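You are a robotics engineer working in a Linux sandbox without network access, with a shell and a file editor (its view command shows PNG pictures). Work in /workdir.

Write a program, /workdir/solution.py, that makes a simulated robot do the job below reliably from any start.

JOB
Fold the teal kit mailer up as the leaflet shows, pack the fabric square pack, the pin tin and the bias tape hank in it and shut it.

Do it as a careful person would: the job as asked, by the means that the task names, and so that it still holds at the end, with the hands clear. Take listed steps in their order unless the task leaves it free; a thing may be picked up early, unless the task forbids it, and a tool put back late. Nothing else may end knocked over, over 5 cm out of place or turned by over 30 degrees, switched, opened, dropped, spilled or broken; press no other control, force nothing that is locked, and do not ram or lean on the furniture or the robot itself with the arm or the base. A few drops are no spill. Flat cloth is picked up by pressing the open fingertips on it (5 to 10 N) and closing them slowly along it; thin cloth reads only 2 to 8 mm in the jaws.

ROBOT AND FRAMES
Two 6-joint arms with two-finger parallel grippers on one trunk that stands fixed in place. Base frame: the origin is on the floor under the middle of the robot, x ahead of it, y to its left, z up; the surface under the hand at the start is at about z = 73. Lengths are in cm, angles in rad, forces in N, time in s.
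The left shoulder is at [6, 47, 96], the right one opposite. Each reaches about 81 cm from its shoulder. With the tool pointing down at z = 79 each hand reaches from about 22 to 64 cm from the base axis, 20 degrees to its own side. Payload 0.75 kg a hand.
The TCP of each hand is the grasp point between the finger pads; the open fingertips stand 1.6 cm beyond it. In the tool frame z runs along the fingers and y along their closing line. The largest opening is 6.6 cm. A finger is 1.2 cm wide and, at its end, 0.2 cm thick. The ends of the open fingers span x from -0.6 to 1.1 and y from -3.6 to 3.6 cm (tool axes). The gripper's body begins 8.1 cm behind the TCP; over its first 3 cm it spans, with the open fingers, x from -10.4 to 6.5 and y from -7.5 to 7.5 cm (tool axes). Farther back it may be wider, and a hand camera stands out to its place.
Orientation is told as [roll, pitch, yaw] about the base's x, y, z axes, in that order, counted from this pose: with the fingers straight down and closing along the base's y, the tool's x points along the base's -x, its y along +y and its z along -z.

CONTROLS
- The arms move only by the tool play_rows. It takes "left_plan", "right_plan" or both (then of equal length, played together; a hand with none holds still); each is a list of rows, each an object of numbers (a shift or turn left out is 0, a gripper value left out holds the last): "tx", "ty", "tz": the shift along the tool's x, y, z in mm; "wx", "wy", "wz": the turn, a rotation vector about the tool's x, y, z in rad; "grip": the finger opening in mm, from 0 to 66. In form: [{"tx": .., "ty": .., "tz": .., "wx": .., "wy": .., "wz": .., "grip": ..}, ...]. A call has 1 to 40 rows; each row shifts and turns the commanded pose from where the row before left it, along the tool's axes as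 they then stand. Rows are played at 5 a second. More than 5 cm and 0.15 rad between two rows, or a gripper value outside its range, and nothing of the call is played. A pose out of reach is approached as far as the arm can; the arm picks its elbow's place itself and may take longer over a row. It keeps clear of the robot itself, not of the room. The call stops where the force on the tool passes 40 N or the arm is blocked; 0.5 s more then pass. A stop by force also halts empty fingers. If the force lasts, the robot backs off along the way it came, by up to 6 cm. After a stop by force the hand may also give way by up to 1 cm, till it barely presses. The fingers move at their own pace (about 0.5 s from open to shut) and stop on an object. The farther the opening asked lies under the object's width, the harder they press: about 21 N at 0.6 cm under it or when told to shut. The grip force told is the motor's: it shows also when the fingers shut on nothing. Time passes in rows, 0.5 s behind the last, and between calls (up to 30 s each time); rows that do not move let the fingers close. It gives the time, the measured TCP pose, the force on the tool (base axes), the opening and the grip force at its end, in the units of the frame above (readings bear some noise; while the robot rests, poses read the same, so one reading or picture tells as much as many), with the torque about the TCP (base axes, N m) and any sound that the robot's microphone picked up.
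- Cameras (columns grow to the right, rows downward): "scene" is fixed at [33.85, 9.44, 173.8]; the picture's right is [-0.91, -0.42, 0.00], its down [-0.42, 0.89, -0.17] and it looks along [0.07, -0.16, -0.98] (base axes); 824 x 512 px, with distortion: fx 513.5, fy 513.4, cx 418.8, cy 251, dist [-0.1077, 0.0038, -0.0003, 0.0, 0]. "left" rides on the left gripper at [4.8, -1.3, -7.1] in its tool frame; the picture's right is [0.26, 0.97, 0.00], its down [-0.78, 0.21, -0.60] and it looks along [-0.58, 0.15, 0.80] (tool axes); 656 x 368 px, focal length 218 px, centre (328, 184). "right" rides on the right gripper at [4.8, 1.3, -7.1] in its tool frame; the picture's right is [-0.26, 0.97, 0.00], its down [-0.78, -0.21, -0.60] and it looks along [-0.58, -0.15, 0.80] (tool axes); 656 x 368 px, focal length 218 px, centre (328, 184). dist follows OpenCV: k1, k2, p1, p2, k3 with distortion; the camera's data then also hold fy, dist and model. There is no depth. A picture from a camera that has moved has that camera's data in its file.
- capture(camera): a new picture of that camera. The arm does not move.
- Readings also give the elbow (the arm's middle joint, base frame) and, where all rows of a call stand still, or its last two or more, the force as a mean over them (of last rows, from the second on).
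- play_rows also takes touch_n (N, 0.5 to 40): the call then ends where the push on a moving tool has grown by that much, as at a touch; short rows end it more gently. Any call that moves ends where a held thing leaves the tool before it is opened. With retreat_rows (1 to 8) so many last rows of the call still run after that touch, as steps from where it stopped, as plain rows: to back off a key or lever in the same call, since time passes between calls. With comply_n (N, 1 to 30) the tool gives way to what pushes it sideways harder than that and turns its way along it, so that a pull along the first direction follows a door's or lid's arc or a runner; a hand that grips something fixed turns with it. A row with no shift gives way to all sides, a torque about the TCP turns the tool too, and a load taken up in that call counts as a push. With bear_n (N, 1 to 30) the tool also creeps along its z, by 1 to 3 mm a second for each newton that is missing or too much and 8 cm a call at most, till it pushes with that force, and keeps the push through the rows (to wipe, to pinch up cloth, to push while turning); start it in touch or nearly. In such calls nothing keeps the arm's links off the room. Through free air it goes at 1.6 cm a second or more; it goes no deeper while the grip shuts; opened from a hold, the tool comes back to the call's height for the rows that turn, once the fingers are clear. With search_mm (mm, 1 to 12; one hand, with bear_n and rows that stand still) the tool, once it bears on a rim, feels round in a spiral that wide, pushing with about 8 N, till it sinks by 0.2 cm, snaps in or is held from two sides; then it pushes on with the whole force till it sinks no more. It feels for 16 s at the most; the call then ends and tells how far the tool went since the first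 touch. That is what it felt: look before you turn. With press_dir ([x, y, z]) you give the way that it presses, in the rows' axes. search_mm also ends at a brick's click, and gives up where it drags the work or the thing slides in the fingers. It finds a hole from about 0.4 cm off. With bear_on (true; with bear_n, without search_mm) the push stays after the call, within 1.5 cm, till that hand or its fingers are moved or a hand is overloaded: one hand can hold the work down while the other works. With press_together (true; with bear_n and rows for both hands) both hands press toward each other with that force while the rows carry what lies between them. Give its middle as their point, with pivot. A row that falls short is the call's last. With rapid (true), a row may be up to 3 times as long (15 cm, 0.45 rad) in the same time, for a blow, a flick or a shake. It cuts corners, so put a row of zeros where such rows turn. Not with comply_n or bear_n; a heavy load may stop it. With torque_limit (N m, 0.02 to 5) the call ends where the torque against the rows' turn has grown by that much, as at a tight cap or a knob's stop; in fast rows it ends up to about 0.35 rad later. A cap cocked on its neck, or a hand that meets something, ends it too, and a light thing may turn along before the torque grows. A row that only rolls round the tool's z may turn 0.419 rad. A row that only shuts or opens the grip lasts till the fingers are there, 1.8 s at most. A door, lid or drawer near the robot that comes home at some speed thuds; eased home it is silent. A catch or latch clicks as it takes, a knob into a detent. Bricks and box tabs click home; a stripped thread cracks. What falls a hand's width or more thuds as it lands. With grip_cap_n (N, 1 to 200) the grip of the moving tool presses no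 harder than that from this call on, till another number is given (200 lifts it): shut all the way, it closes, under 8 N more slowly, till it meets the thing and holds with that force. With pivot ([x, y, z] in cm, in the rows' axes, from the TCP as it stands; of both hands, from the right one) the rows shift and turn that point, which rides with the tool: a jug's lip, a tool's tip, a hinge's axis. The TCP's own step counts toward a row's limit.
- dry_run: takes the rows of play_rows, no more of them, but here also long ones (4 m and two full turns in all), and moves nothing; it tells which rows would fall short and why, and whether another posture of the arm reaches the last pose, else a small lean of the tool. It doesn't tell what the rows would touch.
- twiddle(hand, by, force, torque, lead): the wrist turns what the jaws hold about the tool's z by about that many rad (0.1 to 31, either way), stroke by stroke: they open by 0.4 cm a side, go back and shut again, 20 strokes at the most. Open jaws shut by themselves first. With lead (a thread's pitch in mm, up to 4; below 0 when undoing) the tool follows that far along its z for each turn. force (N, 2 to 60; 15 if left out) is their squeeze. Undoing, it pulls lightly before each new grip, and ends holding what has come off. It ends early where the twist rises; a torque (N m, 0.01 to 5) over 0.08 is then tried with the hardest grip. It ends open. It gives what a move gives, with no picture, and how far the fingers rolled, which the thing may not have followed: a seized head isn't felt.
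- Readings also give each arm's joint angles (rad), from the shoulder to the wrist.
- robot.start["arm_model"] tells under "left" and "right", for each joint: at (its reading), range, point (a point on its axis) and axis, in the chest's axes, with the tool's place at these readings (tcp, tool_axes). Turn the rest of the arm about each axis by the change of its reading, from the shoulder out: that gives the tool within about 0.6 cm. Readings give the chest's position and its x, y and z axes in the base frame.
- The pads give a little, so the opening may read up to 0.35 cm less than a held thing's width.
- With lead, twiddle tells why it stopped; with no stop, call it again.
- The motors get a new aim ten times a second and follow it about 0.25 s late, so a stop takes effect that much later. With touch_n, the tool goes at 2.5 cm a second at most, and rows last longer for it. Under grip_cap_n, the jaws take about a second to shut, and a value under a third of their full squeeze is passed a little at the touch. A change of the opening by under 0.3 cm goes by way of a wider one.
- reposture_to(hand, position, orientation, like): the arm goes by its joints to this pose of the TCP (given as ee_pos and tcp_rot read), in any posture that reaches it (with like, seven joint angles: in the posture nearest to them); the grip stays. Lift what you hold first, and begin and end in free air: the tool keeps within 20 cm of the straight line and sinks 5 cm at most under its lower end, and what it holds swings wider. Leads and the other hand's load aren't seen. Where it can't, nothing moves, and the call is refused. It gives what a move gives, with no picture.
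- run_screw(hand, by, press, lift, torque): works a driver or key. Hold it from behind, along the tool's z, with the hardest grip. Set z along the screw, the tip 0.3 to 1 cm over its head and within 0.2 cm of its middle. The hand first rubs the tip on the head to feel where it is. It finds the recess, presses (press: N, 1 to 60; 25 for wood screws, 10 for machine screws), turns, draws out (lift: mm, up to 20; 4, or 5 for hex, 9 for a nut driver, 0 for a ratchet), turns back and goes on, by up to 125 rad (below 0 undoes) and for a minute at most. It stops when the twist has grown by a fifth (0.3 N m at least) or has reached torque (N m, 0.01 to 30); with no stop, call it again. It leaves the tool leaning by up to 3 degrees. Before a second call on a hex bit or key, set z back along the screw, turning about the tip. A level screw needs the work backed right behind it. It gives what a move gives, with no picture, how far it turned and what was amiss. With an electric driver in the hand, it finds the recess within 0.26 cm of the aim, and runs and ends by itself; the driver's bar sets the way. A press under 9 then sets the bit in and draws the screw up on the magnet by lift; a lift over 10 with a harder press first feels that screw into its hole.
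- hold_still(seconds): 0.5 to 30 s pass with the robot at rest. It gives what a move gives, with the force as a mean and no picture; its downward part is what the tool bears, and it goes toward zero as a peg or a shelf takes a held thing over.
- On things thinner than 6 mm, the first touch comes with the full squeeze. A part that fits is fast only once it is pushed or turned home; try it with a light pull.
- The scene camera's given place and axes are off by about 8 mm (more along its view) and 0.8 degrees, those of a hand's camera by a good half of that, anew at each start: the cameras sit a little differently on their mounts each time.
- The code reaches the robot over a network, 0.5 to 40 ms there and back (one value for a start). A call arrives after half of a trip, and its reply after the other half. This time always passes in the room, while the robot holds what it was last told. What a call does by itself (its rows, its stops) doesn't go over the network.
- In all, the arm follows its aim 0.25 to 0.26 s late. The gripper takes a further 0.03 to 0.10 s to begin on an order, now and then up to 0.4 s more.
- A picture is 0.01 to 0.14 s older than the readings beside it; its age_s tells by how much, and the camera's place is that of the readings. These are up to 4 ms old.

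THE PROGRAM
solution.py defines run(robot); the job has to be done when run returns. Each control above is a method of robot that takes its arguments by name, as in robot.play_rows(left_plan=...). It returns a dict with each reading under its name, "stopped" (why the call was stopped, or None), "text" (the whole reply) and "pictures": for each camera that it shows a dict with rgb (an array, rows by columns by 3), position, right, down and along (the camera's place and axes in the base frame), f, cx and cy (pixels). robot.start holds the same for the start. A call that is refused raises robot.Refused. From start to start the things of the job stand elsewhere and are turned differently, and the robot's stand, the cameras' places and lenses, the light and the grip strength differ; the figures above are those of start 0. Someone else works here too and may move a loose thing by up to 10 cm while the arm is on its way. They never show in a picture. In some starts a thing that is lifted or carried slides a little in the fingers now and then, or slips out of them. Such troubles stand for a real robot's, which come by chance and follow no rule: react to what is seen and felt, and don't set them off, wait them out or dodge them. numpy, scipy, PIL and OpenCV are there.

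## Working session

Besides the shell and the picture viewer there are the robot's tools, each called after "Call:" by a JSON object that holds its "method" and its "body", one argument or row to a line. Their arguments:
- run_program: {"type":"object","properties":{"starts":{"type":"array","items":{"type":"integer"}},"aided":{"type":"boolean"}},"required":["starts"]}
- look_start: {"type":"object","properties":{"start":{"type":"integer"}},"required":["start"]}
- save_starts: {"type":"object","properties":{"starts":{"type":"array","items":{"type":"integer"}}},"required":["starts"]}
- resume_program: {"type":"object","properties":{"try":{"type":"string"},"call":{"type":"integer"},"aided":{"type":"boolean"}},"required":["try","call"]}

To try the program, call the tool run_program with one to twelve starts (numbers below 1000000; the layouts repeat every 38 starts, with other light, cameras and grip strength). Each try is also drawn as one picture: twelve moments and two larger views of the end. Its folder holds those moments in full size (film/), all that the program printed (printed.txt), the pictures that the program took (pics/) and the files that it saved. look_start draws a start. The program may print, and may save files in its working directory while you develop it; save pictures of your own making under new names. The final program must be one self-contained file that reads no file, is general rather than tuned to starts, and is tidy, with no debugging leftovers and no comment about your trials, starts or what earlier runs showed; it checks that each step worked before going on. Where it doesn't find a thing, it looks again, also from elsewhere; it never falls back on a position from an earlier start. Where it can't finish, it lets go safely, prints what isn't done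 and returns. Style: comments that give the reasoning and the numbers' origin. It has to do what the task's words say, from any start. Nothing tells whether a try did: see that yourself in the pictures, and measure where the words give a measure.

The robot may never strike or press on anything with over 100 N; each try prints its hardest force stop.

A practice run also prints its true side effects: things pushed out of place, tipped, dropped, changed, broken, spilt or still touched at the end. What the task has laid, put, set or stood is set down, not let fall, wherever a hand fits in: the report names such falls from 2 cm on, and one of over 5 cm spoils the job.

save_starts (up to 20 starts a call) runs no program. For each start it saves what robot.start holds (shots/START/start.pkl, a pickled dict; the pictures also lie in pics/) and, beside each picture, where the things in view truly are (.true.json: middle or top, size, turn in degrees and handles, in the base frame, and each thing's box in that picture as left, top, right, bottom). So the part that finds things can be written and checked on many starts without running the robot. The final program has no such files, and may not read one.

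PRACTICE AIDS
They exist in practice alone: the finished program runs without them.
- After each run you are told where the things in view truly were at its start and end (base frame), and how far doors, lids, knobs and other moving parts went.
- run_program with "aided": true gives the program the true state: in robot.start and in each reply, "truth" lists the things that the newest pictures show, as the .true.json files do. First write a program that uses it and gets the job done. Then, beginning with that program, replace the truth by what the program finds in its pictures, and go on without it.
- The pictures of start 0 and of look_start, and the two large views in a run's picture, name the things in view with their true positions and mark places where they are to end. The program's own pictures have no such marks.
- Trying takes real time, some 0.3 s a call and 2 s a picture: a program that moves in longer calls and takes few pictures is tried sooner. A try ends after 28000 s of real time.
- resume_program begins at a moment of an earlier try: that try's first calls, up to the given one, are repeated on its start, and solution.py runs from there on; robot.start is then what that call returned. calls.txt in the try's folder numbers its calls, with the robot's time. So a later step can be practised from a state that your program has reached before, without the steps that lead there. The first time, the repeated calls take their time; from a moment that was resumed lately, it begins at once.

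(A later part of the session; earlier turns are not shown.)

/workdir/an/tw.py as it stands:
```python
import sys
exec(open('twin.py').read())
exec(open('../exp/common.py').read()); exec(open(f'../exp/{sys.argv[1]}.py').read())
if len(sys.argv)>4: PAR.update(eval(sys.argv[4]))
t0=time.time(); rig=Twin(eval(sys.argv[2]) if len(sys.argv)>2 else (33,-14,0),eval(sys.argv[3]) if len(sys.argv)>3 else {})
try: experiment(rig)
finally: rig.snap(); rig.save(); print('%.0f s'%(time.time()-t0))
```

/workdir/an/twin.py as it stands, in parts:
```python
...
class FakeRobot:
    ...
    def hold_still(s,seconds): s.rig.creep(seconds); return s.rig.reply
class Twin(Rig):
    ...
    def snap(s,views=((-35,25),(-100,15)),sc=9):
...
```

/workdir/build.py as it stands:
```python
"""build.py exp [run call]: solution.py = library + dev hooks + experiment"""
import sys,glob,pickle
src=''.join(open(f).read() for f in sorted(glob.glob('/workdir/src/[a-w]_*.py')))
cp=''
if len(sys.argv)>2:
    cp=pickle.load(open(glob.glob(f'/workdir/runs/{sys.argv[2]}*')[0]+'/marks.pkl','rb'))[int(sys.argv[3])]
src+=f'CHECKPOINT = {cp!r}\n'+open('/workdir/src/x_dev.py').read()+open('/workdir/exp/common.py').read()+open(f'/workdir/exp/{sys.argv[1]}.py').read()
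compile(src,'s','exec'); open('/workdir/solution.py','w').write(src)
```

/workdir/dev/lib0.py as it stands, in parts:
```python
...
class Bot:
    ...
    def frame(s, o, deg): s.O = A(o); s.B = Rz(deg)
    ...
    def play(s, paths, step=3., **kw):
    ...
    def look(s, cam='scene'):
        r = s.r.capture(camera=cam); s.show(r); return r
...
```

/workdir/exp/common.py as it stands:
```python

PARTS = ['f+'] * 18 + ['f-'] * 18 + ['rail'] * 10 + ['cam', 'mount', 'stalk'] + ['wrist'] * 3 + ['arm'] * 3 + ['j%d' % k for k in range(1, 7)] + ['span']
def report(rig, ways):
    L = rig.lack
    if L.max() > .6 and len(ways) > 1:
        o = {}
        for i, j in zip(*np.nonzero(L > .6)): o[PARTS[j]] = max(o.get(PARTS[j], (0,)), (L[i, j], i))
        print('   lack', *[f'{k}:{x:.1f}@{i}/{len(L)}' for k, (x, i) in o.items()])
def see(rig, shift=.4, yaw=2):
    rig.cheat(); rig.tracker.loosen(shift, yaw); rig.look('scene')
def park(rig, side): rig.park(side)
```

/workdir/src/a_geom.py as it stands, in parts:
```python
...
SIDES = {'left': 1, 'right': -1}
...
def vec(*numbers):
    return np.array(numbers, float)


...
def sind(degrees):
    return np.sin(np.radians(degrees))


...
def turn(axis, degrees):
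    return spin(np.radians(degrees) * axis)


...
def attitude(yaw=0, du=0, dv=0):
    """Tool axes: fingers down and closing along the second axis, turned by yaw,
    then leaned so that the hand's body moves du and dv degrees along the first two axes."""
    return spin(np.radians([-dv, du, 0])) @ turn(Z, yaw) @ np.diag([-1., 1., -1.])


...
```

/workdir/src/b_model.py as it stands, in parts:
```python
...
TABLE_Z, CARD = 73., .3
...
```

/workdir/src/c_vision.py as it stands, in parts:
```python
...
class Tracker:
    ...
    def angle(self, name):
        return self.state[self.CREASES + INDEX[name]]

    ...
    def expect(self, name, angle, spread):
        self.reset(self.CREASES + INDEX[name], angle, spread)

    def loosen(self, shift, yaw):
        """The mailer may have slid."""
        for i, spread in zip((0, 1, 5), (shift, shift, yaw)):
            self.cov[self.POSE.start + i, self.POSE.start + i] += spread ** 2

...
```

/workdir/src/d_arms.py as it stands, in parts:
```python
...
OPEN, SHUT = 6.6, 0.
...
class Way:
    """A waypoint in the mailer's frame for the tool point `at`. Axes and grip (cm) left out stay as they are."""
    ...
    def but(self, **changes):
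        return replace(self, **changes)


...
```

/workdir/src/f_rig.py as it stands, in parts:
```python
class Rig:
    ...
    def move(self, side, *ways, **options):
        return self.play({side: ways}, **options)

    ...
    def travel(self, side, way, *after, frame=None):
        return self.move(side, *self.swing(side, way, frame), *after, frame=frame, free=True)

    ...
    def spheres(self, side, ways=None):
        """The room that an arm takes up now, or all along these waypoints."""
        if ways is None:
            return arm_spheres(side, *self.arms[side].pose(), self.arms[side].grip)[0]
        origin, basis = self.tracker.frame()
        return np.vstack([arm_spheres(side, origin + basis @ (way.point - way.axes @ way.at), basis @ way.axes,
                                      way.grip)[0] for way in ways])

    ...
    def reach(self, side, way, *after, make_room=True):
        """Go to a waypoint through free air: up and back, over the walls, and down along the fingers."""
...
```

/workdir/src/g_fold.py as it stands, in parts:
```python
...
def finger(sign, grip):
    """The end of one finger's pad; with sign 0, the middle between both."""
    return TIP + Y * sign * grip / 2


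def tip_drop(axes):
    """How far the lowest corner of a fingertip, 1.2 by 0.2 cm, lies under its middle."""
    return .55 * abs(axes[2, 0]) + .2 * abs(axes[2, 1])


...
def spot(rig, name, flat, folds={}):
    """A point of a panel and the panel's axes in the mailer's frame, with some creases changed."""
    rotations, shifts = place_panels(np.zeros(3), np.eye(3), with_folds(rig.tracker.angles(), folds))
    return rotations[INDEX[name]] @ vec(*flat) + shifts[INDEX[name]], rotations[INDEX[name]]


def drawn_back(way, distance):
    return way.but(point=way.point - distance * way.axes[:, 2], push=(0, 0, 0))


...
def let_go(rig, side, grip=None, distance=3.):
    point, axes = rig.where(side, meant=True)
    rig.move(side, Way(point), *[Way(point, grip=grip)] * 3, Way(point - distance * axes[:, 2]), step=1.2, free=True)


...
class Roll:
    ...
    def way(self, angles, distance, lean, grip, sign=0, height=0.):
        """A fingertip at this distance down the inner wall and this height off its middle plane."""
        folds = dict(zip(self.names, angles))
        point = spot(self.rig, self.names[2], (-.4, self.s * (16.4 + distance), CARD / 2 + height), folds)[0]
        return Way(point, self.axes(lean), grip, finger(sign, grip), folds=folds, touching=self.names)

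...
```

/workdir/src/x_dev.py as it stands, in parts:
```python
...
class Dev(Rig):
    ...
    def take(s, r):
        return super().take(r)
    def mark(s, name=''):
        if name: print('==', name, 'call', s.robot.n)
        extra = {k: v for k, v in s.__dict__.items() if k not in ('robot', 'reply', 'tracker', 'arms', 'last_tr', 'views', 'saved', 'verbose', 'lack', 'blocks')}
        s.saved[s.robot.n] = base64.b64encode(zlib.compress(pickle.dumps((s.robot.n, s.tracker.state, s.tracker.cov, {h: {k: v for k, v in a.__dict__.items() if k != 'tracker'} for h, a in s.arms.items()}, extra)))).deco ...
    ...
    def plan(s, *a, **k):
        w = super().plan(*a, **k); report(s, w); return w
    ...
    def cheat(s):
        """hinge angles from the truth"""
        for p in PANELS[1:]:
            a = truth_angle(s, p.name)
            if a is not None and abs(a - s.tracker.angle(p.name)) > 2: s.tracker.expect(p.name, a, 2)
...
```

```bash
cd /workdir; cat > exp/e33.py <<'EOF'
def steps(rig, side, ways, n):
    for k in range(0, len(ways), n): rig.move(side, *ways[k:k + n], step=1.2)
def both(rig, make, rows, n=1, **k):
    for i in range(0, len(rows), n): rig.play({h: [make(h, *r) for r in rows[i:i + n]] for h in SIDES}, step=1.2, **k)
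def over_wing(rig, side, wing, lid, grip=SHUT, back=0., shift=0., lean=None):
    s = SIDES[side]; lean = np.interp(wing, (50, 95), (0, 10)) if lean is None else lean
    folds = {'lid': lid, f'{side} wing': wing}
    gap = max(grip, CARD + 2 * sind(lean))
    point, axes = spot(rig, f'{side} wing', (19, s * 11.6, -max(grip - 1, 0) / 2), folds)
    local = turn(Y, lean) @ turn(Z, s * 20) @ np.array([[0, 0, -1.], [s, 0, 0], [0, -s, 0]])
    return drawn_back(Way(point + shift * vec(1, .8, 0), axes @ local, grip, finger(s, gap), folds=folds, touching=(f'{side} wing',)), back)
def on_roll(rig, side):
    s = SIDES[side]; axes = attitude(90 * s, 0, 50 * s)
    return Way((-1, s * 8.75, 6.75 + tip_drop(axes)), axes, 5.6)
def beside_tuck(rig, lid, tuck, grip=SHUT, out=0.):
    folds = {'lid': lid, 'tuck': tuck}
    point, axes = spot(rig, 'tuck', (26.7, -6.4 - out, CARD / 2), folds)
    return Way(point, axes @ turn(Z, -10) @ np.array([[1., 0, 0], [0, 0, 1], [0, -1, 0]]), grip, folds=folds, touching=('tuck',))
def on_panel(rig, name, u, folds, gap=0., press=0.):
    point, axes = spot(rig, name, (u, 1.5, 0), folds); tool = attitude(0, -38)
    return Way(point - axes[:, 2] * (gap + .55 * abs(tool[:, 0] @ axes[:, 2])), tool, 4.5, push=-press * Z, folds=folds, touching=(name,))
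def aside(way, v, z=0): return way.but(point=way.point + vec(0, v, z))
def experiment(rig):
    R, L = 'right', 'left'; rig.cheat(); T = rig.tracker
    if not hasattr(rig, 'snap'): T.expect('back', 87.5, 1); T.expect('lid', -1.5, 1); rig.snap = lambda: 0
    f = partial(over_wing, rig); lid = T.angle('lid')
    for h in SIDES:
        rig.plan(h, [f(h, w, l) for w, l in ((0, 0), (30, 0), (60, 0), (96, 0))]); rig.reach(h, f(h, T.angle(f'{h} wing'), lid, 4, 6), make_room=False)
    both(rig, f, [(3, lid, 4), (3, lid, 2), (3, lid), (3, lid)], 4)
    both(rig, f, [(w, lid) for w in (15, 30, 45, 60, 72, 84, 94)], 7)
    both(rig, f, [(94, lid, SHUT, 0, 7)]); T.state[T.POSE.start:T.POSE.start + 2] += 7 * (T.frame()[1] @ vec(1, .8, 0))[:2]; rig.mark('wings')
    both(rig, f, [(94, l) for l in (10, 20, 30, 38)] + [(92, 45)], 1); rig.snap()
    T.expect('lid', 44, 3); T.expect('left wing', 90, 1); T.expect('right wing', 89, 1)
    def leave(h, lean):
        w = f(h, 90, 45, 1.2, 3.3, lean=lean); return [w, aside(w, 5 * SIDES[h]), aside(w.but(axes=turn(Y, 25) @ w.axes), 11 * SIDES[h], 2)]
    rig.play({R: [f(R, 91, 45, 1.2)] * 2 + leave(R, 10), L: [f(L, 91, 45, lean=8), f(L, 91, 45, lean=5), f(L, 91, 45, lean=2), f(L, 91, 45, lean=0)]}, step=1.2); rig.mark('right free')
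    g = partial(beside_tuck, rig); lid = T.angle('lid')
    rig.plan(R, [g(lid, 0), g(80, 0), g(48, 95)], rig.spheres(L)); rig.travel(R, g(lid, 0, 3, 12), g(lid, 0, 3, 4)); T.loosen(.3, 1.5); rig.look(R); rig.cheat(); lid, t = T.angle('lid'), T.angle('tuck')
    rig.move(R, g(lid, t, 3, 2), free=True); rig.move(R, g(lid, t, 3), g(lid, t, 1.5), g(lid, t), g(lid, t), step=1.2); rig.mark('pinched'); rig.snap()
    rig.move(L, *[f(L, 90, 45, 1.2, lean=0)] * 3, *leave(L, 0), step=1.2); way = on_roll(rig, L); rig.plan(L, [way, way], rig.spheres(R))
    rig.travel(L, aside(way, 10, 4), drawn_back(way, 3)); T.loosen(.3, 1.5); rig.look(L); way = on_roll(rig, L); rig.move(L, drawn_back(way, 1), free=True); rig.move(L, way, way.but(push=-16 * Z), step=.5); rig.mark('held')
    steps(rig, R, [g(l, 0) for l in (54, 63, 72, 80)], 2); rig.take(rig.robot.hold_still(seconds=10)); rig.mark('lid bent')
    steps(rig, R, [g(*r) for r in ((70, 10), (60, 25), (52, 40), (50, 55), (50, 70), (50, 85), (50, 97))], 2); rig.snap(); rig.take(rig.robot.hold_still(seconds=10))
    rig.move(R, g(50, 80), g(50, 60), *[g(50, 56, 1.5)] * 3, g(50, 56, 1.5, 4), g(50, 56, 4.5, 11), step=1.2, free=True); T.expect('lid', 48, 4); T.expect('tuck', 54, 5); T.loosen(.3, 1.5); rig.look(R); rig.cheat(); rig.mark('bent')
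    p = lambda l, t, gap=0: on_panel(rig, 'tuck', 26.7, {'lid': l, 'tuck': t}, gap)
    lid, t = T.angle('lid'), T.angle('tuck'); w = p(lid, t, 3); rig.travel(R, aside(w, -20, 2), w); rig.look(R); rig.cheat(); lid, t = T.angle('lid'), T.angle('tuck')
    ways = [p(*r) for r in ((lid, t), (lid, 68), (49, 80), (50, 94), (53, 106), (58, 107), (63, 105), (69, 101))]
    rig.plan(R, ways, rig.spheres(L)); steps(rig, R, ways, 1); rig.snap(); T.expect('lid', 67, 4); T.expect('tuck', 99, 4); rig.look(R)
    rig.move(R, p(69, 101, 2.5), free=True); rig.look(R); rig.cheat(); rig.mark('entered'); lid = T.angle('lid')
    top = lambda l, gap=0, press=0: on_panel(rig, 'lid', 21.8, {'lid': l}, gap, press)
    rig.move(R, aside(p(69, 101, 2.5), 0, 5), top(lid, 1.5), free=True); steps(rig, R, [top(lid), top(75), top(80), top(85), top(90), top(90, 0, 6), top(90, 0, 12)], 1); rig.look(R)
    rig.take(rig.robot.hold_still(seconds=10)); rig.move(R, top(90, 6), free=True); let_go(rig, L); T.expect('lid', 88, 5); T.expect('tuck', 88, 3); rig.park(R); rig.park(L); see(rig); rig.take(rig.robot.hold_still(seconds=30)); see(rig)
EOF
cd an; python tw.py e33 "(33,-13,0)" "{$(cat box.txt)}" 2>&1 | cut -c1-200
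```

```text
1 l 8.1,13.7,19.1 F -0,-0,-0 F=86 B=88 LFE=90 LBE=90 LO=89 LT=79 LI=100 RFE=90 RBE=90 RO=89 RT=79 RI=100 |33.2 -13.0 -0.0 y-1 t0|  
2 r 8.1,-13.7,19.1 F -0,0,-0  
3 l 6.1,11.6,13.5 F -0,-0,0 r 6.1,-11.6,13.5 F -0,0,0 LW=3 RW=3 |32.9 -13.1 -0.0 y-0 t0|  l.f>LW r.f>RW 
4 l 2.8,7.9,13.6 F -0,-2,0 r 2.8,-7.9,13.7 F 0,2,1 LW=98 RW=96 |32.6 -12.9 0.0 y-1 t0|  l.f>LW r.f>RW 
5 l 9.8,13.5,13.6 F 0,-2,-0 r 9.8,-2.4,13.6 F 0,2,0 |39.8 -7.3 0.0 y-1 t0|  l.f>LW r.f>RW 
== wings
6 l 1.6,7.9,12.9 F -0,-2,-0 r 1.6,-7.9,13.0 F 0,2,0 B=92 L=6 |40.4 -7.3 0.0 y-1 t0|  l.f>LW r.f>RW 
7 l 0.5,7.9,12.1 F -0,-2,-0 r 0.6,-7.9,12.2 F 0,2,1 L=16  l.f>LW r.f>RW 
8 l -0.4,7.9,11.1 F -0,-2,-0 r -0.3,-7.9,11.2 F 0,2,1 L=26  l.f>LW r.f>RW 
9 l -1.0,7.9,10.2 F -0,-2,-0 r -0.9,-7.9,10.3 F 0,2,1 L=34  l.f>LW r.f>RW 
10 l -1.4,8.1,9.3 F -0,-2,-0 r -1.3,-8.1,9.4 F 0,2,1 L=41  l.f>LW r.f>RW 
11 r -4.3,-20.0,12.8 F 0,-0,0 l -1.3,8.3,9.4 F 0,-0,1 LW=90 RW=88  l.f>LW r.f>RW 
== right free
12 r -3.9,-10.5,17.5 F -0,0,0 |40.5 -7.5 0.1 y1 t0|  l.f>LW 
13 r -4.9,-8.4,17.0 F -0,0,-0  l.f>LW 
14 r -4.9,-6.4,16.9 F -0,0,-0  l.f>LW r.f>T 
== pinched
15 l -5.0,19.4,12.1 F 0,0,0 |40.0 -7.4 -0.0 y1 t0|  l.f>LW r.f>T 
16 l -1.0,11.1,9.1 F 0,-0,-0 L=38 T=5 |39.4 -7.4 -0.0 y1 t0|  r.f>T 
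17 l -1.0,9.5,7.8 F -0,-0,-0  r.f>T 
18 l -0.9,8.7,7.1 F 2,-0,15  l.f>LT r.f>T 
== held
19 r -7.7,-6.4,12.9 F 1,0,1 L=61 T=2 |39.1 -7.8 0.1 y-3 t1|  l.f>LT l.f>LW r.f>T 
20 r -9.0,-6.4,8.7 F 0,0,1 L=79  l.f>LT l.f>LW r.f>T 
== lid bent
21 r -7.9,-6.4,11.8 F -0,0,-1 L=62 T=23  l.f>LT l.f>LW r.f>T 
22 r -6.7,-6.5,12.2 F 0,-1,-1 L=52 T=52  l.f>LT l.f>LW r.f>T 
23 r -5.7,-6.5,10.7 F 0,-1,-0 T=81 |39.5 -7.5 -0.0 y-1 t0|  l.f>LT l.f>LW r.f>T 
24 r -5.1,-6.4,10.0 F 0,-1,-2 L=58 T=88 |39.8 -7.5 0.2 y0 t1|  l.f>LT l.f>LW r.f>RW r.f>T 
25 r -6.7,-17.4,12.2 F 0,-0,0 L=53 T=44 |39.8 -7.6 -0.0 y-2 t0|  l.f>LT l.f>LW r.f>T 
== bent
26 r -7.7,1.4,15.7 F -0,0,-0  l.f>LT l.f>LW 
27 r -7.2,1.5,12.9 F 0,-0,-0  l.f>LT l.f>LW 
28 r -6.7,1.5,11.3 F -0,-0,1 T=64  l.f>LT l.f>LW r.f>T 
29 r -6.1,1.5,11.3 F -1,-0,1 |40.2 -7.6 -0.0 y-1 t0|  l.f>LT l.f>LW r.f>T 
30 r -5.7,1.5,10.6 F -1,-0,1 L=57 T=68 |40.7 -7.5 -0.0 y1 t0|  l.f>LT r.f>T 
31 r -5.3,1.5,9.7 F -1,-0,1 L=68 T=58 |41.5 -7.4 -0.0 y8 t0|  l.f>LT r.f>T 
32 r -5.5,1.5,8.7 F -1,-0,0 L=72 T=54 |41.8 -7.4 -0.0 y9 t0|  l.f>LT r.f>T 
33 r -5.7,1.5,7.8 F -1,-0,1 L=75 |42.1 -7.4 -0.0 y11 t0|  l.f>LT r.f>T 
34 r -6.1,1.5,6.7 F -1,-0,0 L=78 |42.4 -7.3 -0.0 y13 t0|  l.f>LT r.f>T 
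35 r -8.5,1.5,7.1 F -0,-0,0 L=71 |43.2 -7.2 -0.0 y18 t0|  l.f>LT r.f>T 
== entered
36 r -3.5,1.4,11.6 F -1,-1,1 B=85 L=61 T=71 |44.9 -6.6 -0.0 y28 t0|  l.f>LT r.f>T 
37 r -3.8,1.4,10.1 F -1,-1,1 L=71 T=56 |46.0 -6.0 -0.0 y36 t0|  l.f>LT r.f>T 
38 r -4.0,1.4,9.4 F -1,-0,1 B=91 T=52 |46.5 -5.7 -0.0 y39 t0|  l.f>LT r.f>T 
39 r -4.2,1.5,8.6 F -1,-0,1 L=75 |46.8 -5.4 -0.0 y41 t0|  l.f>LT r.f>T 
40 r -4.3,1.5,7.7 F -1,-0,1 L=79  l.f>LT 
41 r -4.4,1.5,6.8 F -0,-1,1 L=82 T=48 |47.3 -5.0 -0.0 y45 t0|  l.f>LT r.f>T 
42 r -4.4,1.5,6.2 F -1,-1,1 |47.5 -4.8 -0.0 y46 t0|  l.f>LT r.f>T 
43 r -4.4,1.5,5.6 F -1,-0,1 F=90 L=87  l.f>LT r.f>T 
44 r -4.5,1.5,12.7 F 0,-0,0 F=86 L=55 T=45 |48.2 -4.3 -0.0 y51 t0|  l.f>LT 
45 l -0.3,12.6,9.1 F 0,0,0  l.f>LT r.f>T 
46 r -38.0,-11.0,23.0 F -0,-0,-0  
47 l 20.8,43.3,23.0 F -0,-0,-0  
19 s
```

```bash
cd /workdir; python build.py e33 073 256
```

```text
(no output)
```

Call:
{"method": "resume_program", "body": {
  "try": "073_start12",
  "call": 256,
  "aided": true
}}

```text
start 12: the program crashed; ended at 782 s after 1 calls; force stops 0; side effects: none; picture: runs/076_start12/film.png
truly, at the start (base frame, cm): teal kit mailer middle [38.2, -12.3, 73.1], turned -102.0 degrees; fabric square pack middle [55.6, 26.0, 74.2], turned 121.0 degrees; teal kit mailer inside top [38.6, -12.4, 73.3], turned -102.0 degrees; pin tin middle [48.5, 22.8, 74.2], turned 112.0 degrees; bias tape hank middle [42.2, 18.7, 74.2], turned 120.0 degrees; teal kit mailer front wall middle [29.6, -10.5, 73.1], turned to 0.0 degrees (shut 90.0, open 0.0); notions tray middle [49.0, 22.6, 73.6], turned 117.0 degrees; teal kit mailer left front ear middle [32.1, 0.7, 73.1], turned to -0.0 degrees (shut 90.0, open 0.0); teal kit mailer left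 outer wall middle [40.8, -0.1, 73.1], turned to -0.0 degrees (shut 90.0, open 0.0); teal kit mailer right front ear middle [27.3, -21.7, 73.1], turned to -0.0 degrees (shut 90.0, open 0.0); teal kit mailer left inner wall middle [42.3, 6.6, 73.1], turned to 0.0 degrees (shut 90.0, open 0.0); teal kit mailer back wall middle [46.8, -14.2, 73.1], turned to -0.0 degrees (shut 90.0, open 0.0); teal kit mailer right outer wall middle [35.5, -24.6, 73.1], turned to -0.0 degrees (shut 90.0, open 0.0); teal kit mailer left wall top middle [41.6, 3.3, 73.1], turned to 0.0 degrees (shut 90.0, open 0.0); teal kit mailer left back ear middle [49.1, -2.9, 73.1], turned to 0.0 degrees (shut 90.0, open 0.0); teal kit mailer right wall top middle [34.8, -28.0, 73.1], turned to 0.0 degrees (shut 90.0, open 0.0)
truly, at the end (base frame, cm): teal kit mailer middle [32.9, -12.9, 73.1], turned -91.0 degrees; fabric square pack middle [55.6, 26.0, 74.2], turned 121.0 degrees; teal kit mailer inside top [33.3, -12.9, 73.3], turned -91.0 degrees; pin tin middle [48.5, 22.8, 74.2], turned 112.0 degrees; bias tape hank middle [42.2, 18.7, 74.2], turned 120.0 degrees; teal kit mailer left lid wing middle [39.5, -2.5, 85.0], turned to 0.1 degrees (shut 90.0, open 0.0); teal kit mailer tuck flap middle [39.8, -13.0, 93.2], turned to 0.2 degrees (shut 90.0, open 0.0); teal kit mailer lid middle [39.2, -13.0, 84.9], turned to -1.5 degrees (shut 90.0, open 0.0); teal kit mailer left wall top middle [33.1, -3.9, 79.5], turned to 79.7 degrees (shut 90.0, open 0.0); teal kit mailer left back ear middle [36.4, -3.9, 76.3], turned to 89.5 degrees (shut 90.0, open 0.0); teal kit mailer left outer wall middle [33.1, -3.5, 76.3], turned to 89.6 degrees (shut 90.0, open 0.0); teal kit mailer left inner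 wall middle [33.1, -4.2, 76.5], turned to 99.5 degrees (shut 90.0, open 0.0); teal kit mailer back wall middle [38.7, -13.0, 76.3], turned to 87.5 degrees (shut 90.0, open 0.0); teal kit mailer right lid wing middle [38.8, -23.5, 85.0], turned to 6.4 degrees (shut 90.0, open 0.0); teal kit mailer front wall middle [27.0, -12.8, 76.3], turned to 84.6 degrees (shut 90.0, open 0.0); teal kit mailer right wall top middle [32.7, -21.9, 79.5], turned to 80.1 degrees (shut 90.0, open 0.0)
truly, parts that move: teal kit mailer front wall turns from 90 (shut) to 0 (open) degrees: 0 at the start, 0 to 144.1 on the way, 84.6 at the end; teal kit mailer left front ear turns from 90 (shut) to 0 (open) degrees: -0 at the start, -17.1 to 129.8 on the way, 89.5 at the end; teal kit mailer left outer wall turns from 90 (shut) to 0 (open) degrees: -0 at the start, -0.2 to 90.4 on the way, 89.6 at the end; teal kit mailer right front ear turns from 90 (shut) to 0 (open) degrees: -0 at the start, -17.1 to 136.9 on the way, 89.5 at the end; teal kit mailer left inner wall turns from 90 (shut) to 0 (open) degrees: 0 at the start, 0 to 110 on the way, 99.5 at the end; teal kit mailer back wall turns from 90 (shut) to 0 (open) degrees: -0 at the start, -0.1 to 90 on the way, 87.5 at the end; teal kit mailer right outer wall turns from 90 (shut) to 0 (open) degrees: -0 at the start, -1.3 to 90.4 on the way, 89.6 at the end; teal kit mailer left wall top turns from 90 (shut) to 0 (open) degrees: 0 at the start, -3.5 to 92.3 on the way, 79.7 at the end
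257 l 8.6,13.8,18.8 e 0.2,0.1,-0.2 F 1,-0,4 g3.94 |32.9 -12.9 0.0 y-1 t0| LT=80 LBE=90 LO=90 LI=100 LFE=90 B=88 RW=6 F=85 
Traceback (most recent call last):
  File "solution.py", line 1190, in run
    try: experiment(rig)
         ~~~~~~~~~~^^^^^
  File "solution.py", line 1234, in experiment
    rig.plan(h, [f(h, w, l) for w, l in ((0, 0), (30, 0), (60, 0), (96, 0))]); rig.reach(h, f(h, T.angle(f'{h} wing'), lid, 4, 6), make_room=False)
                                                                               ~~~~~~~~~^^^^^^^^^^^^^^^^^^^^^^^^^^^^^^^^^^^^^^^^^^^^^^^^^^^^^^^^^^^
  File "solution.py", line 799, in reach
    return self.move(side, *ways[1:], *after, free=True)
           ~~~~~~~~~^^^^^^^^^^^^^^^^^^^^^^^^^^^^^^^^^^^^
  File "solution.py", line 747, in move
    return self.play({side: ways}, **options)
           ~~~~~~~~~^^^^^^^^^^^^^^^^^^^^^^^^^
  File "solution.py", line 1171, in play
    s.mark()
    ~~~~~~^^
  File "solution.py", line 1150, in mark
    s.saved[s.robot.n] = base64.b64encode(zlib.compress(pickle.dumps((s.robot.n, s.tracker.state, s.tracker.cov, {h: {k: v for k, v in a.__dict__.items() if k != 'tracker'} for h, a in s.arms.items()}, extra)))).decode()
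                                                        ~~~~~~~~~~~~^^^^^^^^^^^^^^^^^^^^^^^^^^^^^^^^^^^^^^^^^^^^^^^^^^^^^^^^^^^^^^^^^^^^^^^^^^^^^^^^^^^^^^^^^^^^^^^^^^^^^^^^^^^^^^^^^^^^^^^^^^^^^^^^^^^^^^^^^^^^^
AttributeError: Can't get local object 'experiment.<locals>.<lambda>'
```

```bash
cd /workdir; sed -i "s/'verbose', 'lack', 'blocks')/'verbose', 'lack', 'blocks', 'snap')/" src/x_dev.py; python build.py e33 073 256
```

```text
(no output)
```

Call:
{"method": "resume_program", "body": {
  "try": "073_start12",
  "call": 256,
  "aided": true
}}

```text
start 12: the program ran to its end; ended at 942 s after 60 calls; force stops 0; side effects: none; picture: runs/077_start12/film.png
truly, at the start (base frame, cm): teal kit mailer middle [38.2, -12.3, 73.1], turned -102.0 degrees; fabric square pack middle [55.6, 26.0, 74.2], turned 121.0 degrees; teal kit mailer inside top [38.6, -12.4, 73.3], turned -102.0 degrees; pin tin middle [48.5, 22.8, 74.2], turned 112.0 degrees; bias tape hank middle [42.2, 18.7, 74.2], turned 120.0 degrees; teal kit mailer front wall middle [29.6, -10.5, 73.1], turned to 0.0 degrees (shut 90.0, open 0.0); notions tray middle [49.0, 22.6, 73.6], turned 117.0 degrees; teal kit mailer left front ear middle [32.1, 0.7, 73.1], turned to -0.0 degrees (shut 90.0, open 0.0); teal kit mailer left outer wall middle [40.8, -0.1, 73.1], turned to -0.0 degrees (shut 90.0, open 0.0); teal kit mailer right front ear middle [27.3, -21.7, 73.1], turned to -0.0 degrees (shut 90.0, open 0.0); teal kit mailer left inner wall middle [42.3, 6.6, 73.1], turned to 0.0 degrees (shut 90.0, open 0.0); teal kit mailer back wall middle [46.8, -14.2, 73.1], turned to -0.0 degrees (shut 90.0, open 0.0); teal kit mailer right outer wall middle [35.5, -24.6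, 73.1], turned to -0.0 degrees (shut 90.0, open 0.0); teal kit mailer left wall top middle [41.6, 3.3, 73.1], turned to 0.0 degrees (shut 90.0, open 0.0); teal kit mailer left back ear middle [49.1, -2.9, 73.1], turned to 0.0 degrees (shut 90.0, open 0.0); teal kit mailer right wall top middle [34.8, -28.0, 73.1], turned to 0.0 degrees (shut 90.0, open 0.0)
truly, at the end (base frame, cm): teal kit mailer middle [42.2, -8.1, 73.1], turned -81.0 degrees; fabric square pack middle [55.6, 26.0, 74.2], turned 121.0 degrees; teal kit mailer inside top [42.6, -8.1, 73.3], turned -81.0 degrees; pin tin middle [48.5, 22.8, 74.2], turned 112.0 degrees; bias tape hank middle [42.2, 18.7, 74.2], turned 120.0 degrees; teal kit mailer right wall top middle [43.5, -17.1, 79.5], turned to 80.3 degrees (shut 90.0, open 0.0); teal kit mailer right front ear middle [40.0, -17.6, 76.4], turned to 89.4 degrees (shut 90.0, open 0.0); teal kit mailer right lid wing middle [43.8, -16.2, 79.5], turned to 88.4 degrees (shut 90.0, open 0.0); teal kit mailer right outer wall middle [43.6, -17.4, 76.3], turned to 89.6 degrees (shut 90.0, open 0.0); teal kit mailer tuck flap middle [35.8, -9.1, 83.4], turned to 30.7 degrees (shut 90.0, open 0.0); notions tray middle [49.0, 22.6, 73.6], turned 117.0 degrees; teal kit mailer front wall middle [36.2, -9.0, 76.2], turned to 83.2 degrees (shut 90.0, open 0.0); teal kit mailer lid middle [43.5, -7.9, 81.6], turned to 73.5 degrees (shut 90.0, open 0.0); teal kit mailer back wall middle [48.1, -7.2, 76.3], turned to 83.1 degrees (shut 90.0, open 0.0); teal kit mailer left wall top middle [40.8, 0.8, 79.5], turned to 81.6 degrees (shut 90.0, open 0.0); teal kit mailer left lid wing middle [41.4, 0.1, 79.5], turned to 88.5 degrees (shut 90.0, open 0.0)
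truly, parts that move: teal kit mailer front wall turns from 90 (shut) to 0 (open) degrees: 0 at the start, 0 to 84.6 on the way, 83.2 at the end; teal kit mailer left front ear turns from 90 (shut) to 0 (open) degrees: -0 at the start, -0 to 90 on the way, 89.6 at the end; teal kit mailer left outer wall turns from 90 (shut) to 0 (open) degrees: -0 at the start, -0 to 89.8 on the way, 89.6 at the end; teal kit mailer right front ear turns from 90 (shut) to 0 (open) degrees: -0 at the start, -0 to 89.5 on the way, 89.4 at the end; teal kit mailer left inner wall turns from 90 (shut) to 0 (open) degrees: 0 at the start, 0 to 99.5 on the way, 97.7 at the end; teal kit mailer back wall turns from 90 (shut) to 0 (open) degrees: -0 at the start, -0 to 91.2 on the way, 83.1 at the end; teal kit mailer right outer wall turns from 90 (shut) to 0 (open) degrees: -0 at the start, -0 to 89.6 on the way, 89.6 at the end; teal kit mailer left wall top turns from 90 (shut) to 0 (open) degrees: 0 at the start, 0 to 81.6 on the way, 81.6 at the end
1 H -1,1,22 TF=64 
292 r -6.0,1.8,10.8 e -0.6,0.3,0.2 F -8,-10,5 g4.53 H 0,1,20 TF=72 L=58 
293 r -5.8,1.8,9.8 e -0.7,0.3,0.1 F -9,-7,6 g4.54 H -1,2,20 TF=80 L=65 B=89 
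294 r -6.1,1.8,9.0 e -0.7,0.3,0.2 F -2,0,5 g4.56 H -0,1,20 L=70 
295 r -6.4,1.7,8.0 e -0.8,0.2,0.2 F -1,1,6 g4.51 H -0,1,19 TF=74 L=75 
296 r -6.6,1.6,7.0 e -0.6,0.1,0.3 F -3,-0,9 g4.51 H -0,1,21 |41.0 -7.7 0.1 y2 t0| TF=66 L=80 
297 look r 38 0.78 [40.9 -7.3  2.6] F=85 B=91 L=70 T=99~4 LFE=90 LBE=83 LO=89 LT=80 LI=98 LW=90 RFE=89 RBE=90 RO=90 RT=80 RI=100 RW=89 / |41.0 -7.7 0.1 y2 t0| LT=81 TF=66 LW=89 LO=90 LI=98 LFE=90 F=84 L=80 RFE=90 RW=89 B=89 RT=80 
298 r -8.5,1.4,7.3 e -0.1,-0.1,0.2 F 4,10,-4 g4.52 H 0,1,20 TF=53 L=74 
299 look r 48 0.80 [40.9 -7.4  2.6] F=85 B=91 L=70 T=99~4 LFE=90 LBE=83 LO=89 LT=80 LI=98 LW=90 RFE=89 RBE=90 RO=90 RT=80 RI=100 RW=89 / |41.0 -7.7 0.1 y2 t0| LT=82 TF=53 LW=89 LO=90 LI=98 F=84 L=74 B=89 RFE=90 RW=89 RT=80 RI=99 
== entered call 299
300 r -3.8,1.7,11.5 e -0.9,0.2,0.0 F -12,-13,6 g4.55 H -0,1,21 |41.2 -7.8 0.2 y3 t1| TF=68 L=67 B=83 
301 r -3.9,2.0,9.9 e -0.5,0.5,-0.2 F -8,-3,10 g4.42 H 0,2,21 |42.0 -7.8 0.4 y7 t3| TF=58 L=78 
302 r -3.9,2.0,9.7 e -0.5,0.5,-0.1 F -7,-1,8 g4.42 H 1,2,21 
303 r -4.1,1.9,8.8 e -0.4,0.4,-0.2 F -6,-1,8 g4.43 H 1,2,21 TF=56 L=84 
304 r -4.2,1.9,8.1 e -0.3,0.4,-0.0 F -8,-4,9 g4.39 H 1,3,21 |42.2 -7.8 0.4 y7 t3| TF=47 L=88 
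305 r -4.1,1.9,8.0 e -0.1,0.4,0.8 F -12,-7,18 g4.31 H 1,1,20 
306 r -4.1,1.8,7.5 e -0.1,0.3,0.3 F -9,-8,17 g4.36 H 2,1,20 |42.5 -7.4 0.0 y8 t0| TF=35 L=91 
307 r -4.2,1.8,7.4 e -0.2,0.3,0.1 F -10,-7,23 g4.36 H 2,1,20 TF=25 L=92 
308 look r 17 0.94 [40.9 -7.4  2.6] F=85 B=89 L=74 T=99~4 LFE=90 LBE=83 LO=89 LT=80 LI=98 LW=90 RFE=89 RBE=90 RO=90 RT=80 RI=100 RW=89 / |42.5 -7.4 0.0 y8 t0| LT=82 TF=25 LW=89 LO=90 LI=98 LFE=89 F=83 L=92 RFE=89 RT=80 RW=89 B=83 
310 r -2.9,0.9,13.2 e 0.9,-0.6,-0.0 F -1,-1,-5 g4.49 H 1,2,20 TF=31 L=74 
311 l -1.0,11.0,9.1 e -0.0,-0.2,0.0 F 7,-7,-6 g5.54 |42.2 -8.1 0.0 y9 t0| 
312 r -12.3,-31.7,23.1 e 0.0,0.4,0.1 F 1,0,3 g6.59 
313 l -8.7,47.7,23.0 e 0.0,-0.1,0.0 F 0,0,4 g6.56 
314 look s 60 0.37 [40.9 -7.4  2.6] F=85 B=83 L=74 T=88 LFE=90 LBE=83 LO=89 LT=80 LI=98 LW=90 RFE=89 RBE=90 RO=90 RT=80 RI=100 RW=89 / |42.2 -8.1 0.0 y9 t0| RT=80 RO=90 TF=31 F=83 L=74 B=83 LT=82 LW=88 
316 look s 62 0.38 [40.9 -7.4  2.6] F=85 B=83 L=74 T=88 LFE=90 LBE=83 LO=89 LT=80 LI=98 LW=90 RFE=89 RBE=90 RO=90 RT=80 RI=100 RW=89 / |42.2 -8.1 0.0 y9 t0| RT=80 RO=90 TF=31 F=83 L=74 B=83 LT=82 LW=88 LO=90
```

```bash
cd /workdir; cat runs/077_start12/printed.txt | cut -c1-220
```

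```text
257 l 8.7,13.9,18.8 e 0.2,0.2,-0.2 F 1,-0,4 g3.94 |32.9 -12.9 0.0 y-1 t0| LT=80 LBE=90 LO=90 LI=100 B=88 RW=6 F=85 RT=80 
258 r 7.8,-14.0,19.0 e -0.0,-0.2,0.0 F 2,1,3 g3.99 RO=90 RI=99 
259 l 6.2,11.7,13.0 e -0.1,0.1,-0.4 F -11,12,-1 g0.17 |33.2 -13.1 0.3 y0 t0| RW=4 
259 r 6.6,-11.5,13.5 e 0.2,0.1,0.0 F -8,-3,1 g0.18 
260 l 2.7,8.3,13.1 e -0.3,0.2,-0.6 F -7,15,-1 g0.35 |33.0 -13.1 0.1 y0 t0| LW=94 RW=96 
260 r 3.0,-8.1,13.5 e -0.0,0.0,-0.2 F -5,-6,1 g0.36 
261 l 9.7,13.8,13.1 e -0.3,0.1,-0.6 F 11,-17,-3 g0.35 |40.1 -7.7 0.2 y0 t1| 
261 r 10.1,-2.5,13.5 e 0.1,0.0,-0.2 F -7,-7,1 g0.38 
== wings call 261
262 l 1.5,8.3,12.4 e -0.2,0.2,-0.5 F 9,-14,-3 g0.40 |40.2 -7.5 0.1 y0 t1| L=9 
262 r 1.7,-7.9,12.8 e 0.0,0.2,-0.1 F 8,9,-3 g0.39 
263 l 0.4,8.3,11.5 e -0.2,0.2,-0.6 F 7,-14,-4 g0.42 L=18 
263 r 0.6,-7.9,12.0 e -0.0,0.2,-0.2 F 5,7,-0 g0.38 
264 l -0.4,8.4,10.7 e -0.1,0.3,-0.5 F 0,-2,5 g0.44 |40.6 -7.4 0.1 y0 t1| L=26 RFE=90 
264 r -0.2,-7.7,11.1 e 0.1,0.4,-0.1 F 1,3,5 g0.39 
265 l -0.9,8.4,9.9 e 0.0,0.3,-0.4 F 2,-4,4 g0.44 L=33 
265 r -0.8,-7.8,10.2 e 0.1,0.3,0.0 F 1,3,4 g0.39 
266 l -1.3,8.4,9.1 e 0.0,0.2,-0.2 F 1,-4,4 g0.37 RW=93 L=40 
266 r -1.3,-7.9,9.3 e -0.0,0.3,-0.0 F 2,4,5 g0.38 
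267 r -4.0,-19.9,12.8 e 0.2,0.1,-0.0 F -1,-1,-5 g1.17 LW=91 B=91 RW=88 
267 l -1.1,8.4,9.3 e 0.2,0.1,-0.1 F -1,10,4 g0.18 
== right free call 267
268 r -3.7,-10.2,17.6 e 0.1,0.2,0.1 F -6,-2,5 g3.00 
269 look r 92 0.72 [40.1 -7.6 -0.4] F=85 B=88 L=43 LFE=82 LBE=83 LO=90 LT=80 LI=100 LW=90 RFE=89 RBE=89 RO=90 RT=80 RI=100 RW=89 / |40.6 -7.5 0.1 y-1 t1| LW=91 LT=80 LI=99 LO=90 L=39 RW=88 RT=80 F=85 B=91 RFE=90 RI=99 
270 r -4.0,-8.4,17.6 e 0.0,0.0,-0.1 F -2,-2,-7 g3.00 
271 r -3.8,-6.4,17.8 e 0.1,0.0,0.1 F -5,-3,5 g0.20 
== pinched call 271
272 l -4.8,19.6,12.1 e 0.1,0.1,-0.2 F 4,-9,-5 g1.21 |40.3 -7.5 0.0 y-1 t0| LW=87 
273 l -1.2,11.1,8.9 e -0.2,0.0,-0.2 F -6,7,3 g5.60 
274 look l 78 0.85 [40.3 -7.4 -0.2] F=85 B=92 L=39 LFE=82 LBE=83 LO=89 LT=80 LI=100 LW=90 RFE=89 RBE=89 RO=90 RT=80 RI=100 RW=89 / |40.4 -7.5 0.1 y-1 t0| LW=87 LT=80 LO=90 LI=99 RW=88 RT=80 L=38 RFE=90 RI=99 F=85 RO=90 
275 l -0.9,9.5,7.8 e 0.1,0.0,-0.0 F -7,6,5 g5.60 
276 l -0.8,9.0,7.0 e 0.2,0.3,-0.2 F -2,5,23 g5.60 
== held call 276
277 r -7.7,-6.6,12.9 e 0.2,-0.2,0.1 F 2,-2,5 g0.20 H -2,5,22 LW=90 TF=3 L=62 
278 r -9.0,-6.6,8.8 e 0.1,-0.2,0.2 F -4,-7,10 g0.20 H -3,5,23 L=79 
== lid bent call 279
280 r -8.3,-6.4,11.3 e -0.4,-0.0,-0.6 F 4,1,-6 g0.25 H -3,4,22 |40.5 -7.8 0.6 y0 t3| TF=12 L=70 
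281 r -7.5,-6.4,11.8 e -0.7,0.0,-0.5 F -6,-3,-2 g0.25 H -1,4,24 TF=41 L=61 
282 r -6.2,-6.4,10.3 e -0.5,-0.0,-0.4 F 3,1,-3 g0.20 H -2,4,24 |40.7 -7.8 0.6 y0 t4| TF=75 L=59 
283 r -5.5,-6.5,9.8 e -0.4,-0.1,-0.4 F 4,-0,-3 g0.17 H -2,4,23 TF=87 
285 r -6.6,-17.4,12.1 e 0.1,-0.0,-0.2 F 6,1,-6 g4.48 H -1,3,21 LW=88 L=57 TF=51 
286 look r 74 0.67 [40.9 -7.3  2.6] F=85 B=92 L=54 T=51 LFE=82 LBE=83 LO=89 LT=80 LI=100 LW=90 RFE=89 RBE=90 RO=90 RT=80 RI=100 RW=89 / |40.8 -7.8 0.5 y1 t3| LT=81 LW=88 LO=90 LI=98 L=57 TF=51 F=84 B=91 RT=80 RFE=90 RW=8
== bent call 286
287 r -8.4,1.6,13.9 e 0.1,0.1,-0.3 F -2,-10,0 g4.48 H 0,2,22 |40.8 -7.8 0.3 y1 t2| 
288 look r 54 0.76 [40.9 -7.3  2.5] F=85 B=91 L=57 T=51 LFE=82 LBE=83 LO=89 LT=80 LI=98 LW=90 RFE=89 RBE=90 RO=90 RT=80 RI=100 RW=89 / |40.8 -7.8 0.3 y1 t2| LT=81 LW=88 TF=51 LO=90 LI=98 LFE=90 L=57 F=84 B=91 RW=88 RT=80
289 r -7.3,1.7,11.6 e 0.1,0.2,0.1 F -2,-1,3 g4.52 H -0,2,21 TF=54 
290 r -7.1,1.6,10.6 e -0.1,0.1,0.2 F -5,-8,5 g4.55 H 0,2,21 TF=67 
291 r -6.2,1.8,11.5 e -0.3,0.3,0.2 F -2,-1,-7 g4.51 H -1,1,22 TF=64 
292 r -6.0,1.8,10.8 e -0.6,0.3,0.2 F -8,-10,5 g4.53 H 0,1,20 TF=72 L=58 
293 r -5.8,1.8,9.8 e -0.7,0.3,0.1 F -9,-7,6 g4.54 H -1,2,20 TF=80 L=65 B=89 
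294 r -6.1,1.8,9.0 e -0.7,0.3,0.2 F -2,0,5 g4.56 H -0,1,20 L=70 
295 r -6.4,1.7,8.0 e -0.8,0.2,0.2 F -1,1,6 g4.51 H -0,1,19 TF=74 L=75 
296 r -6.6,1.6,7.0 e -0.6,0.1,0.3 F -3,-0,9 g4.51 H -0,1,21 |41.0 -7.7 0.1 y2 t0| TF=66 L=80 
297 look r 38 0.78 [40.9 -7.3  2.6] F=85 B=91 L=70 T=99~4 LFE=90 LBE=83 LO=89 LT=80 LI=98 LW=90 RFE=89 RBE=90 RO=90 RT=80 RI=100 RW=89 / |41.0 -7.7 0.1 y2 t0| LT=81 TF=66 LW=89 LO=90 LI=98 LFE=90 F=84 L=80 RFE=90 RW=89 B
298 r -8.5,1.4,7.3 e -0.1,-0.1,0.2 F 4,10,-4 g4.52 H 0,1,20 TF=53 L=74 
299 look r 48 0.80 [40.9 -7.4  2.6] F=85 B=91 L=70 T=99~4 LFE=90 LBE=83 LO=89 LT=80 LI=98 LW=90 RFE=89 RBE=90 RO=90 RT=80 RI=100 RW=89 / |41.0 -7.7 0.1 y2 t0| LT=82 TF=53 LW=89 LO=90 LI=98 F=84 L=74 B=89 RFE=90 RW=89 RT=
== entered call 299
300 r -3.8,1.7,11.5 e -0.9,0.2,0.0 F -12,-13,6 g4.55 H -0,1,21 |41.2 -7.8 0.2 y3 t1| TF=68 L=67 B=83 
301 r -3.9,2.0,9.9 e -0.5,0.5,-0.2 F -8,-3,10 g4.42 H 0,2,21 |42.0 -7.8 0.4 y7 t3| TF=58 L=78 
302 r -3.9,2.0,9.7 e -0.5,0.5,-0.1 F -7,-1,8 g4.42 H 1,2,21 
303 r -4.1,1.9,8.8 e -0.4,0.4,-0.2 F -6,-1,8 g4.43 H 1,2,21 TF=56 L=84 
304 r -4.2,1.9,8.1 e -0.3,0.4,-0.0 F -8,-4,9 g4.39 H 1,3,21 |42.2 -7.8 0.4 y7 t3| TF=47 L=88 
305 r -4.1,1.9,8.0 e -0.1,0.4,0.8 F -12,-7,18 g4.31 H 1,1,20 
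306 r -4.1,1.8,7.5 e -0.1,0.3,0.3 F -9,-8,17 g4.36 H 2,1,20 |42.5 -7.4 0.0 y8 t0| TF=35 L=91 
307 r -4.2,1.8,7.4 e -0.2,0.3,0.1 F -10,-7,23 g4.36 H 2,1,20 TF=25 L=92 
308 look r 17 0.94 [40.9 -7.4  2.6] F=85 B=89 L=74 T=99~4 LFE=90 LBE=83 LO=89 LT=80 LI=98 LW=90 RFE=89 RBE=90 RO=90 RT=80 RI=100 RW=89 / |42.5 -7.4 0.0 y8 t0| LT=82 TF=25 LW=89 LO=90 LI=98 LFE=89 F=83 L=92 RFE=89 RT=80 R
310 r -2.9,0.9,13.2 e 0.9,-0.6,-0.0 F -1,-1,-5 g4.49 H 1,2,20 TF=31 L=74 
311 l -1.0,11.0,9.1 e -0.0,-0.2,0.0 F 7,-7,-6 g5.54 |42.2 -8.1 0.0 y9 t0| 
312 r -12.3,-31.7,23.1 e 0.0,0.4,0.1 F 1,0,3 g6.59 
313 l -8.7,47.7,23.0 e 0.0,-0.1,0.0 F 0,0,4 g6.56 
314 look s 60 0.37 [40.9 -7.4  2.6] F=85 B=83 L=74 T=88 LFE=90 LBE=83 LO=89 LT=80 LI=98 LW=90 RFE=89 RBE=90 RO=90 RT=80 RI=100 RW=89 / |42.2 -8.1 0.0 y9 t0| RT=80 RO=90 TF=31 F=83 L=74 B=83 LT=82 LW=88 
316 look s 62 0.38 [40.9 -7.4  2.6] F=85 B=83 L=74 T=88 LFE=90 LBE=83 LO=89 LT=80 LI=98 LW=90 RFE=89 RBE=90 RO=90 RT=80 RI=100 RW=89 / |42.2 -8.1 0.0 y9 t0| RT=80 RO=90 TF=31 F=83 L=74 B=83 LT=82 LW=88 LO=90 
```

```bash
cd /workdir; python - <<'EOF'
s=open('exp/e33.py').read()
s=s.replace("steps(rig, R, [g(l, 0) for l in (54, 63, 72, 80)], 2); rig.take(rig.robot.hold_still(seconds=10)); rig.mark('lid bent')","steps(rig, R, [g(l, 0) for l in (50, 58)], 2); rig.take(rig.robot.hold_still(seconds=5)); rig.mark('lid bent')")
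s=s.replace("((70, 10), (60, 25), (52, 40), (50, 55), (50, 70), (50, 85), (50, 97))], 2); rig.snap(); rig.take(rig.robot.hold_still(seconds=10))","((53, 12), (48, 25), (46, 40), (45, 55), (45, 70), (45, 85), (45, 97))], 4); rig.snap(); rig.take(rig.robot.hold_still(seconds=5))")
s=s.replace("rig.move(R, g(50, 80), g(50, 60), *[g(50, 56, 1.5)] * 3, g(50, 56, 1.5, 4), g(50, 56, 4.5, 11)","rig.move(R, g(46, 80), g(47, 56), *[g(47, 52, 1.5)] * 3, g(47, 52, 1.5, 4), g(47, 52, 4.5, 11)")
s=s.replace("p = lambda l, t, gap=0: on_panel(rig, 'tuck', 26.7, {'lid': l, 'tuck': t}, gap)","p = lambda l, t, gap=0: (lambda w: w.but(push=(0 if gap else np.interp(t, (50, 90), (0, 3))) * spot(rig, 'tuck', (0, 0, 0), w.folds)[1][:, 2]))(on_panel(rig, 'tuck', 27.2, {'lid': l, 'tuck': t}, gap))")
s=s.replace("((lid, t), (lid, 68), (49, 80), (50, 94), (53, 106), (58, 107), (63, 105), (69, 101))","((lid, t), (lid, 66), (lid + 1, 80), (lid + 2, 94), (lid + 3, 108), (57, 108), (63, 106), (69, 103))")
open('exp/e33.py','w').write(s)
EOF
python build.py e33 073 256
```

```text
(no output)
```

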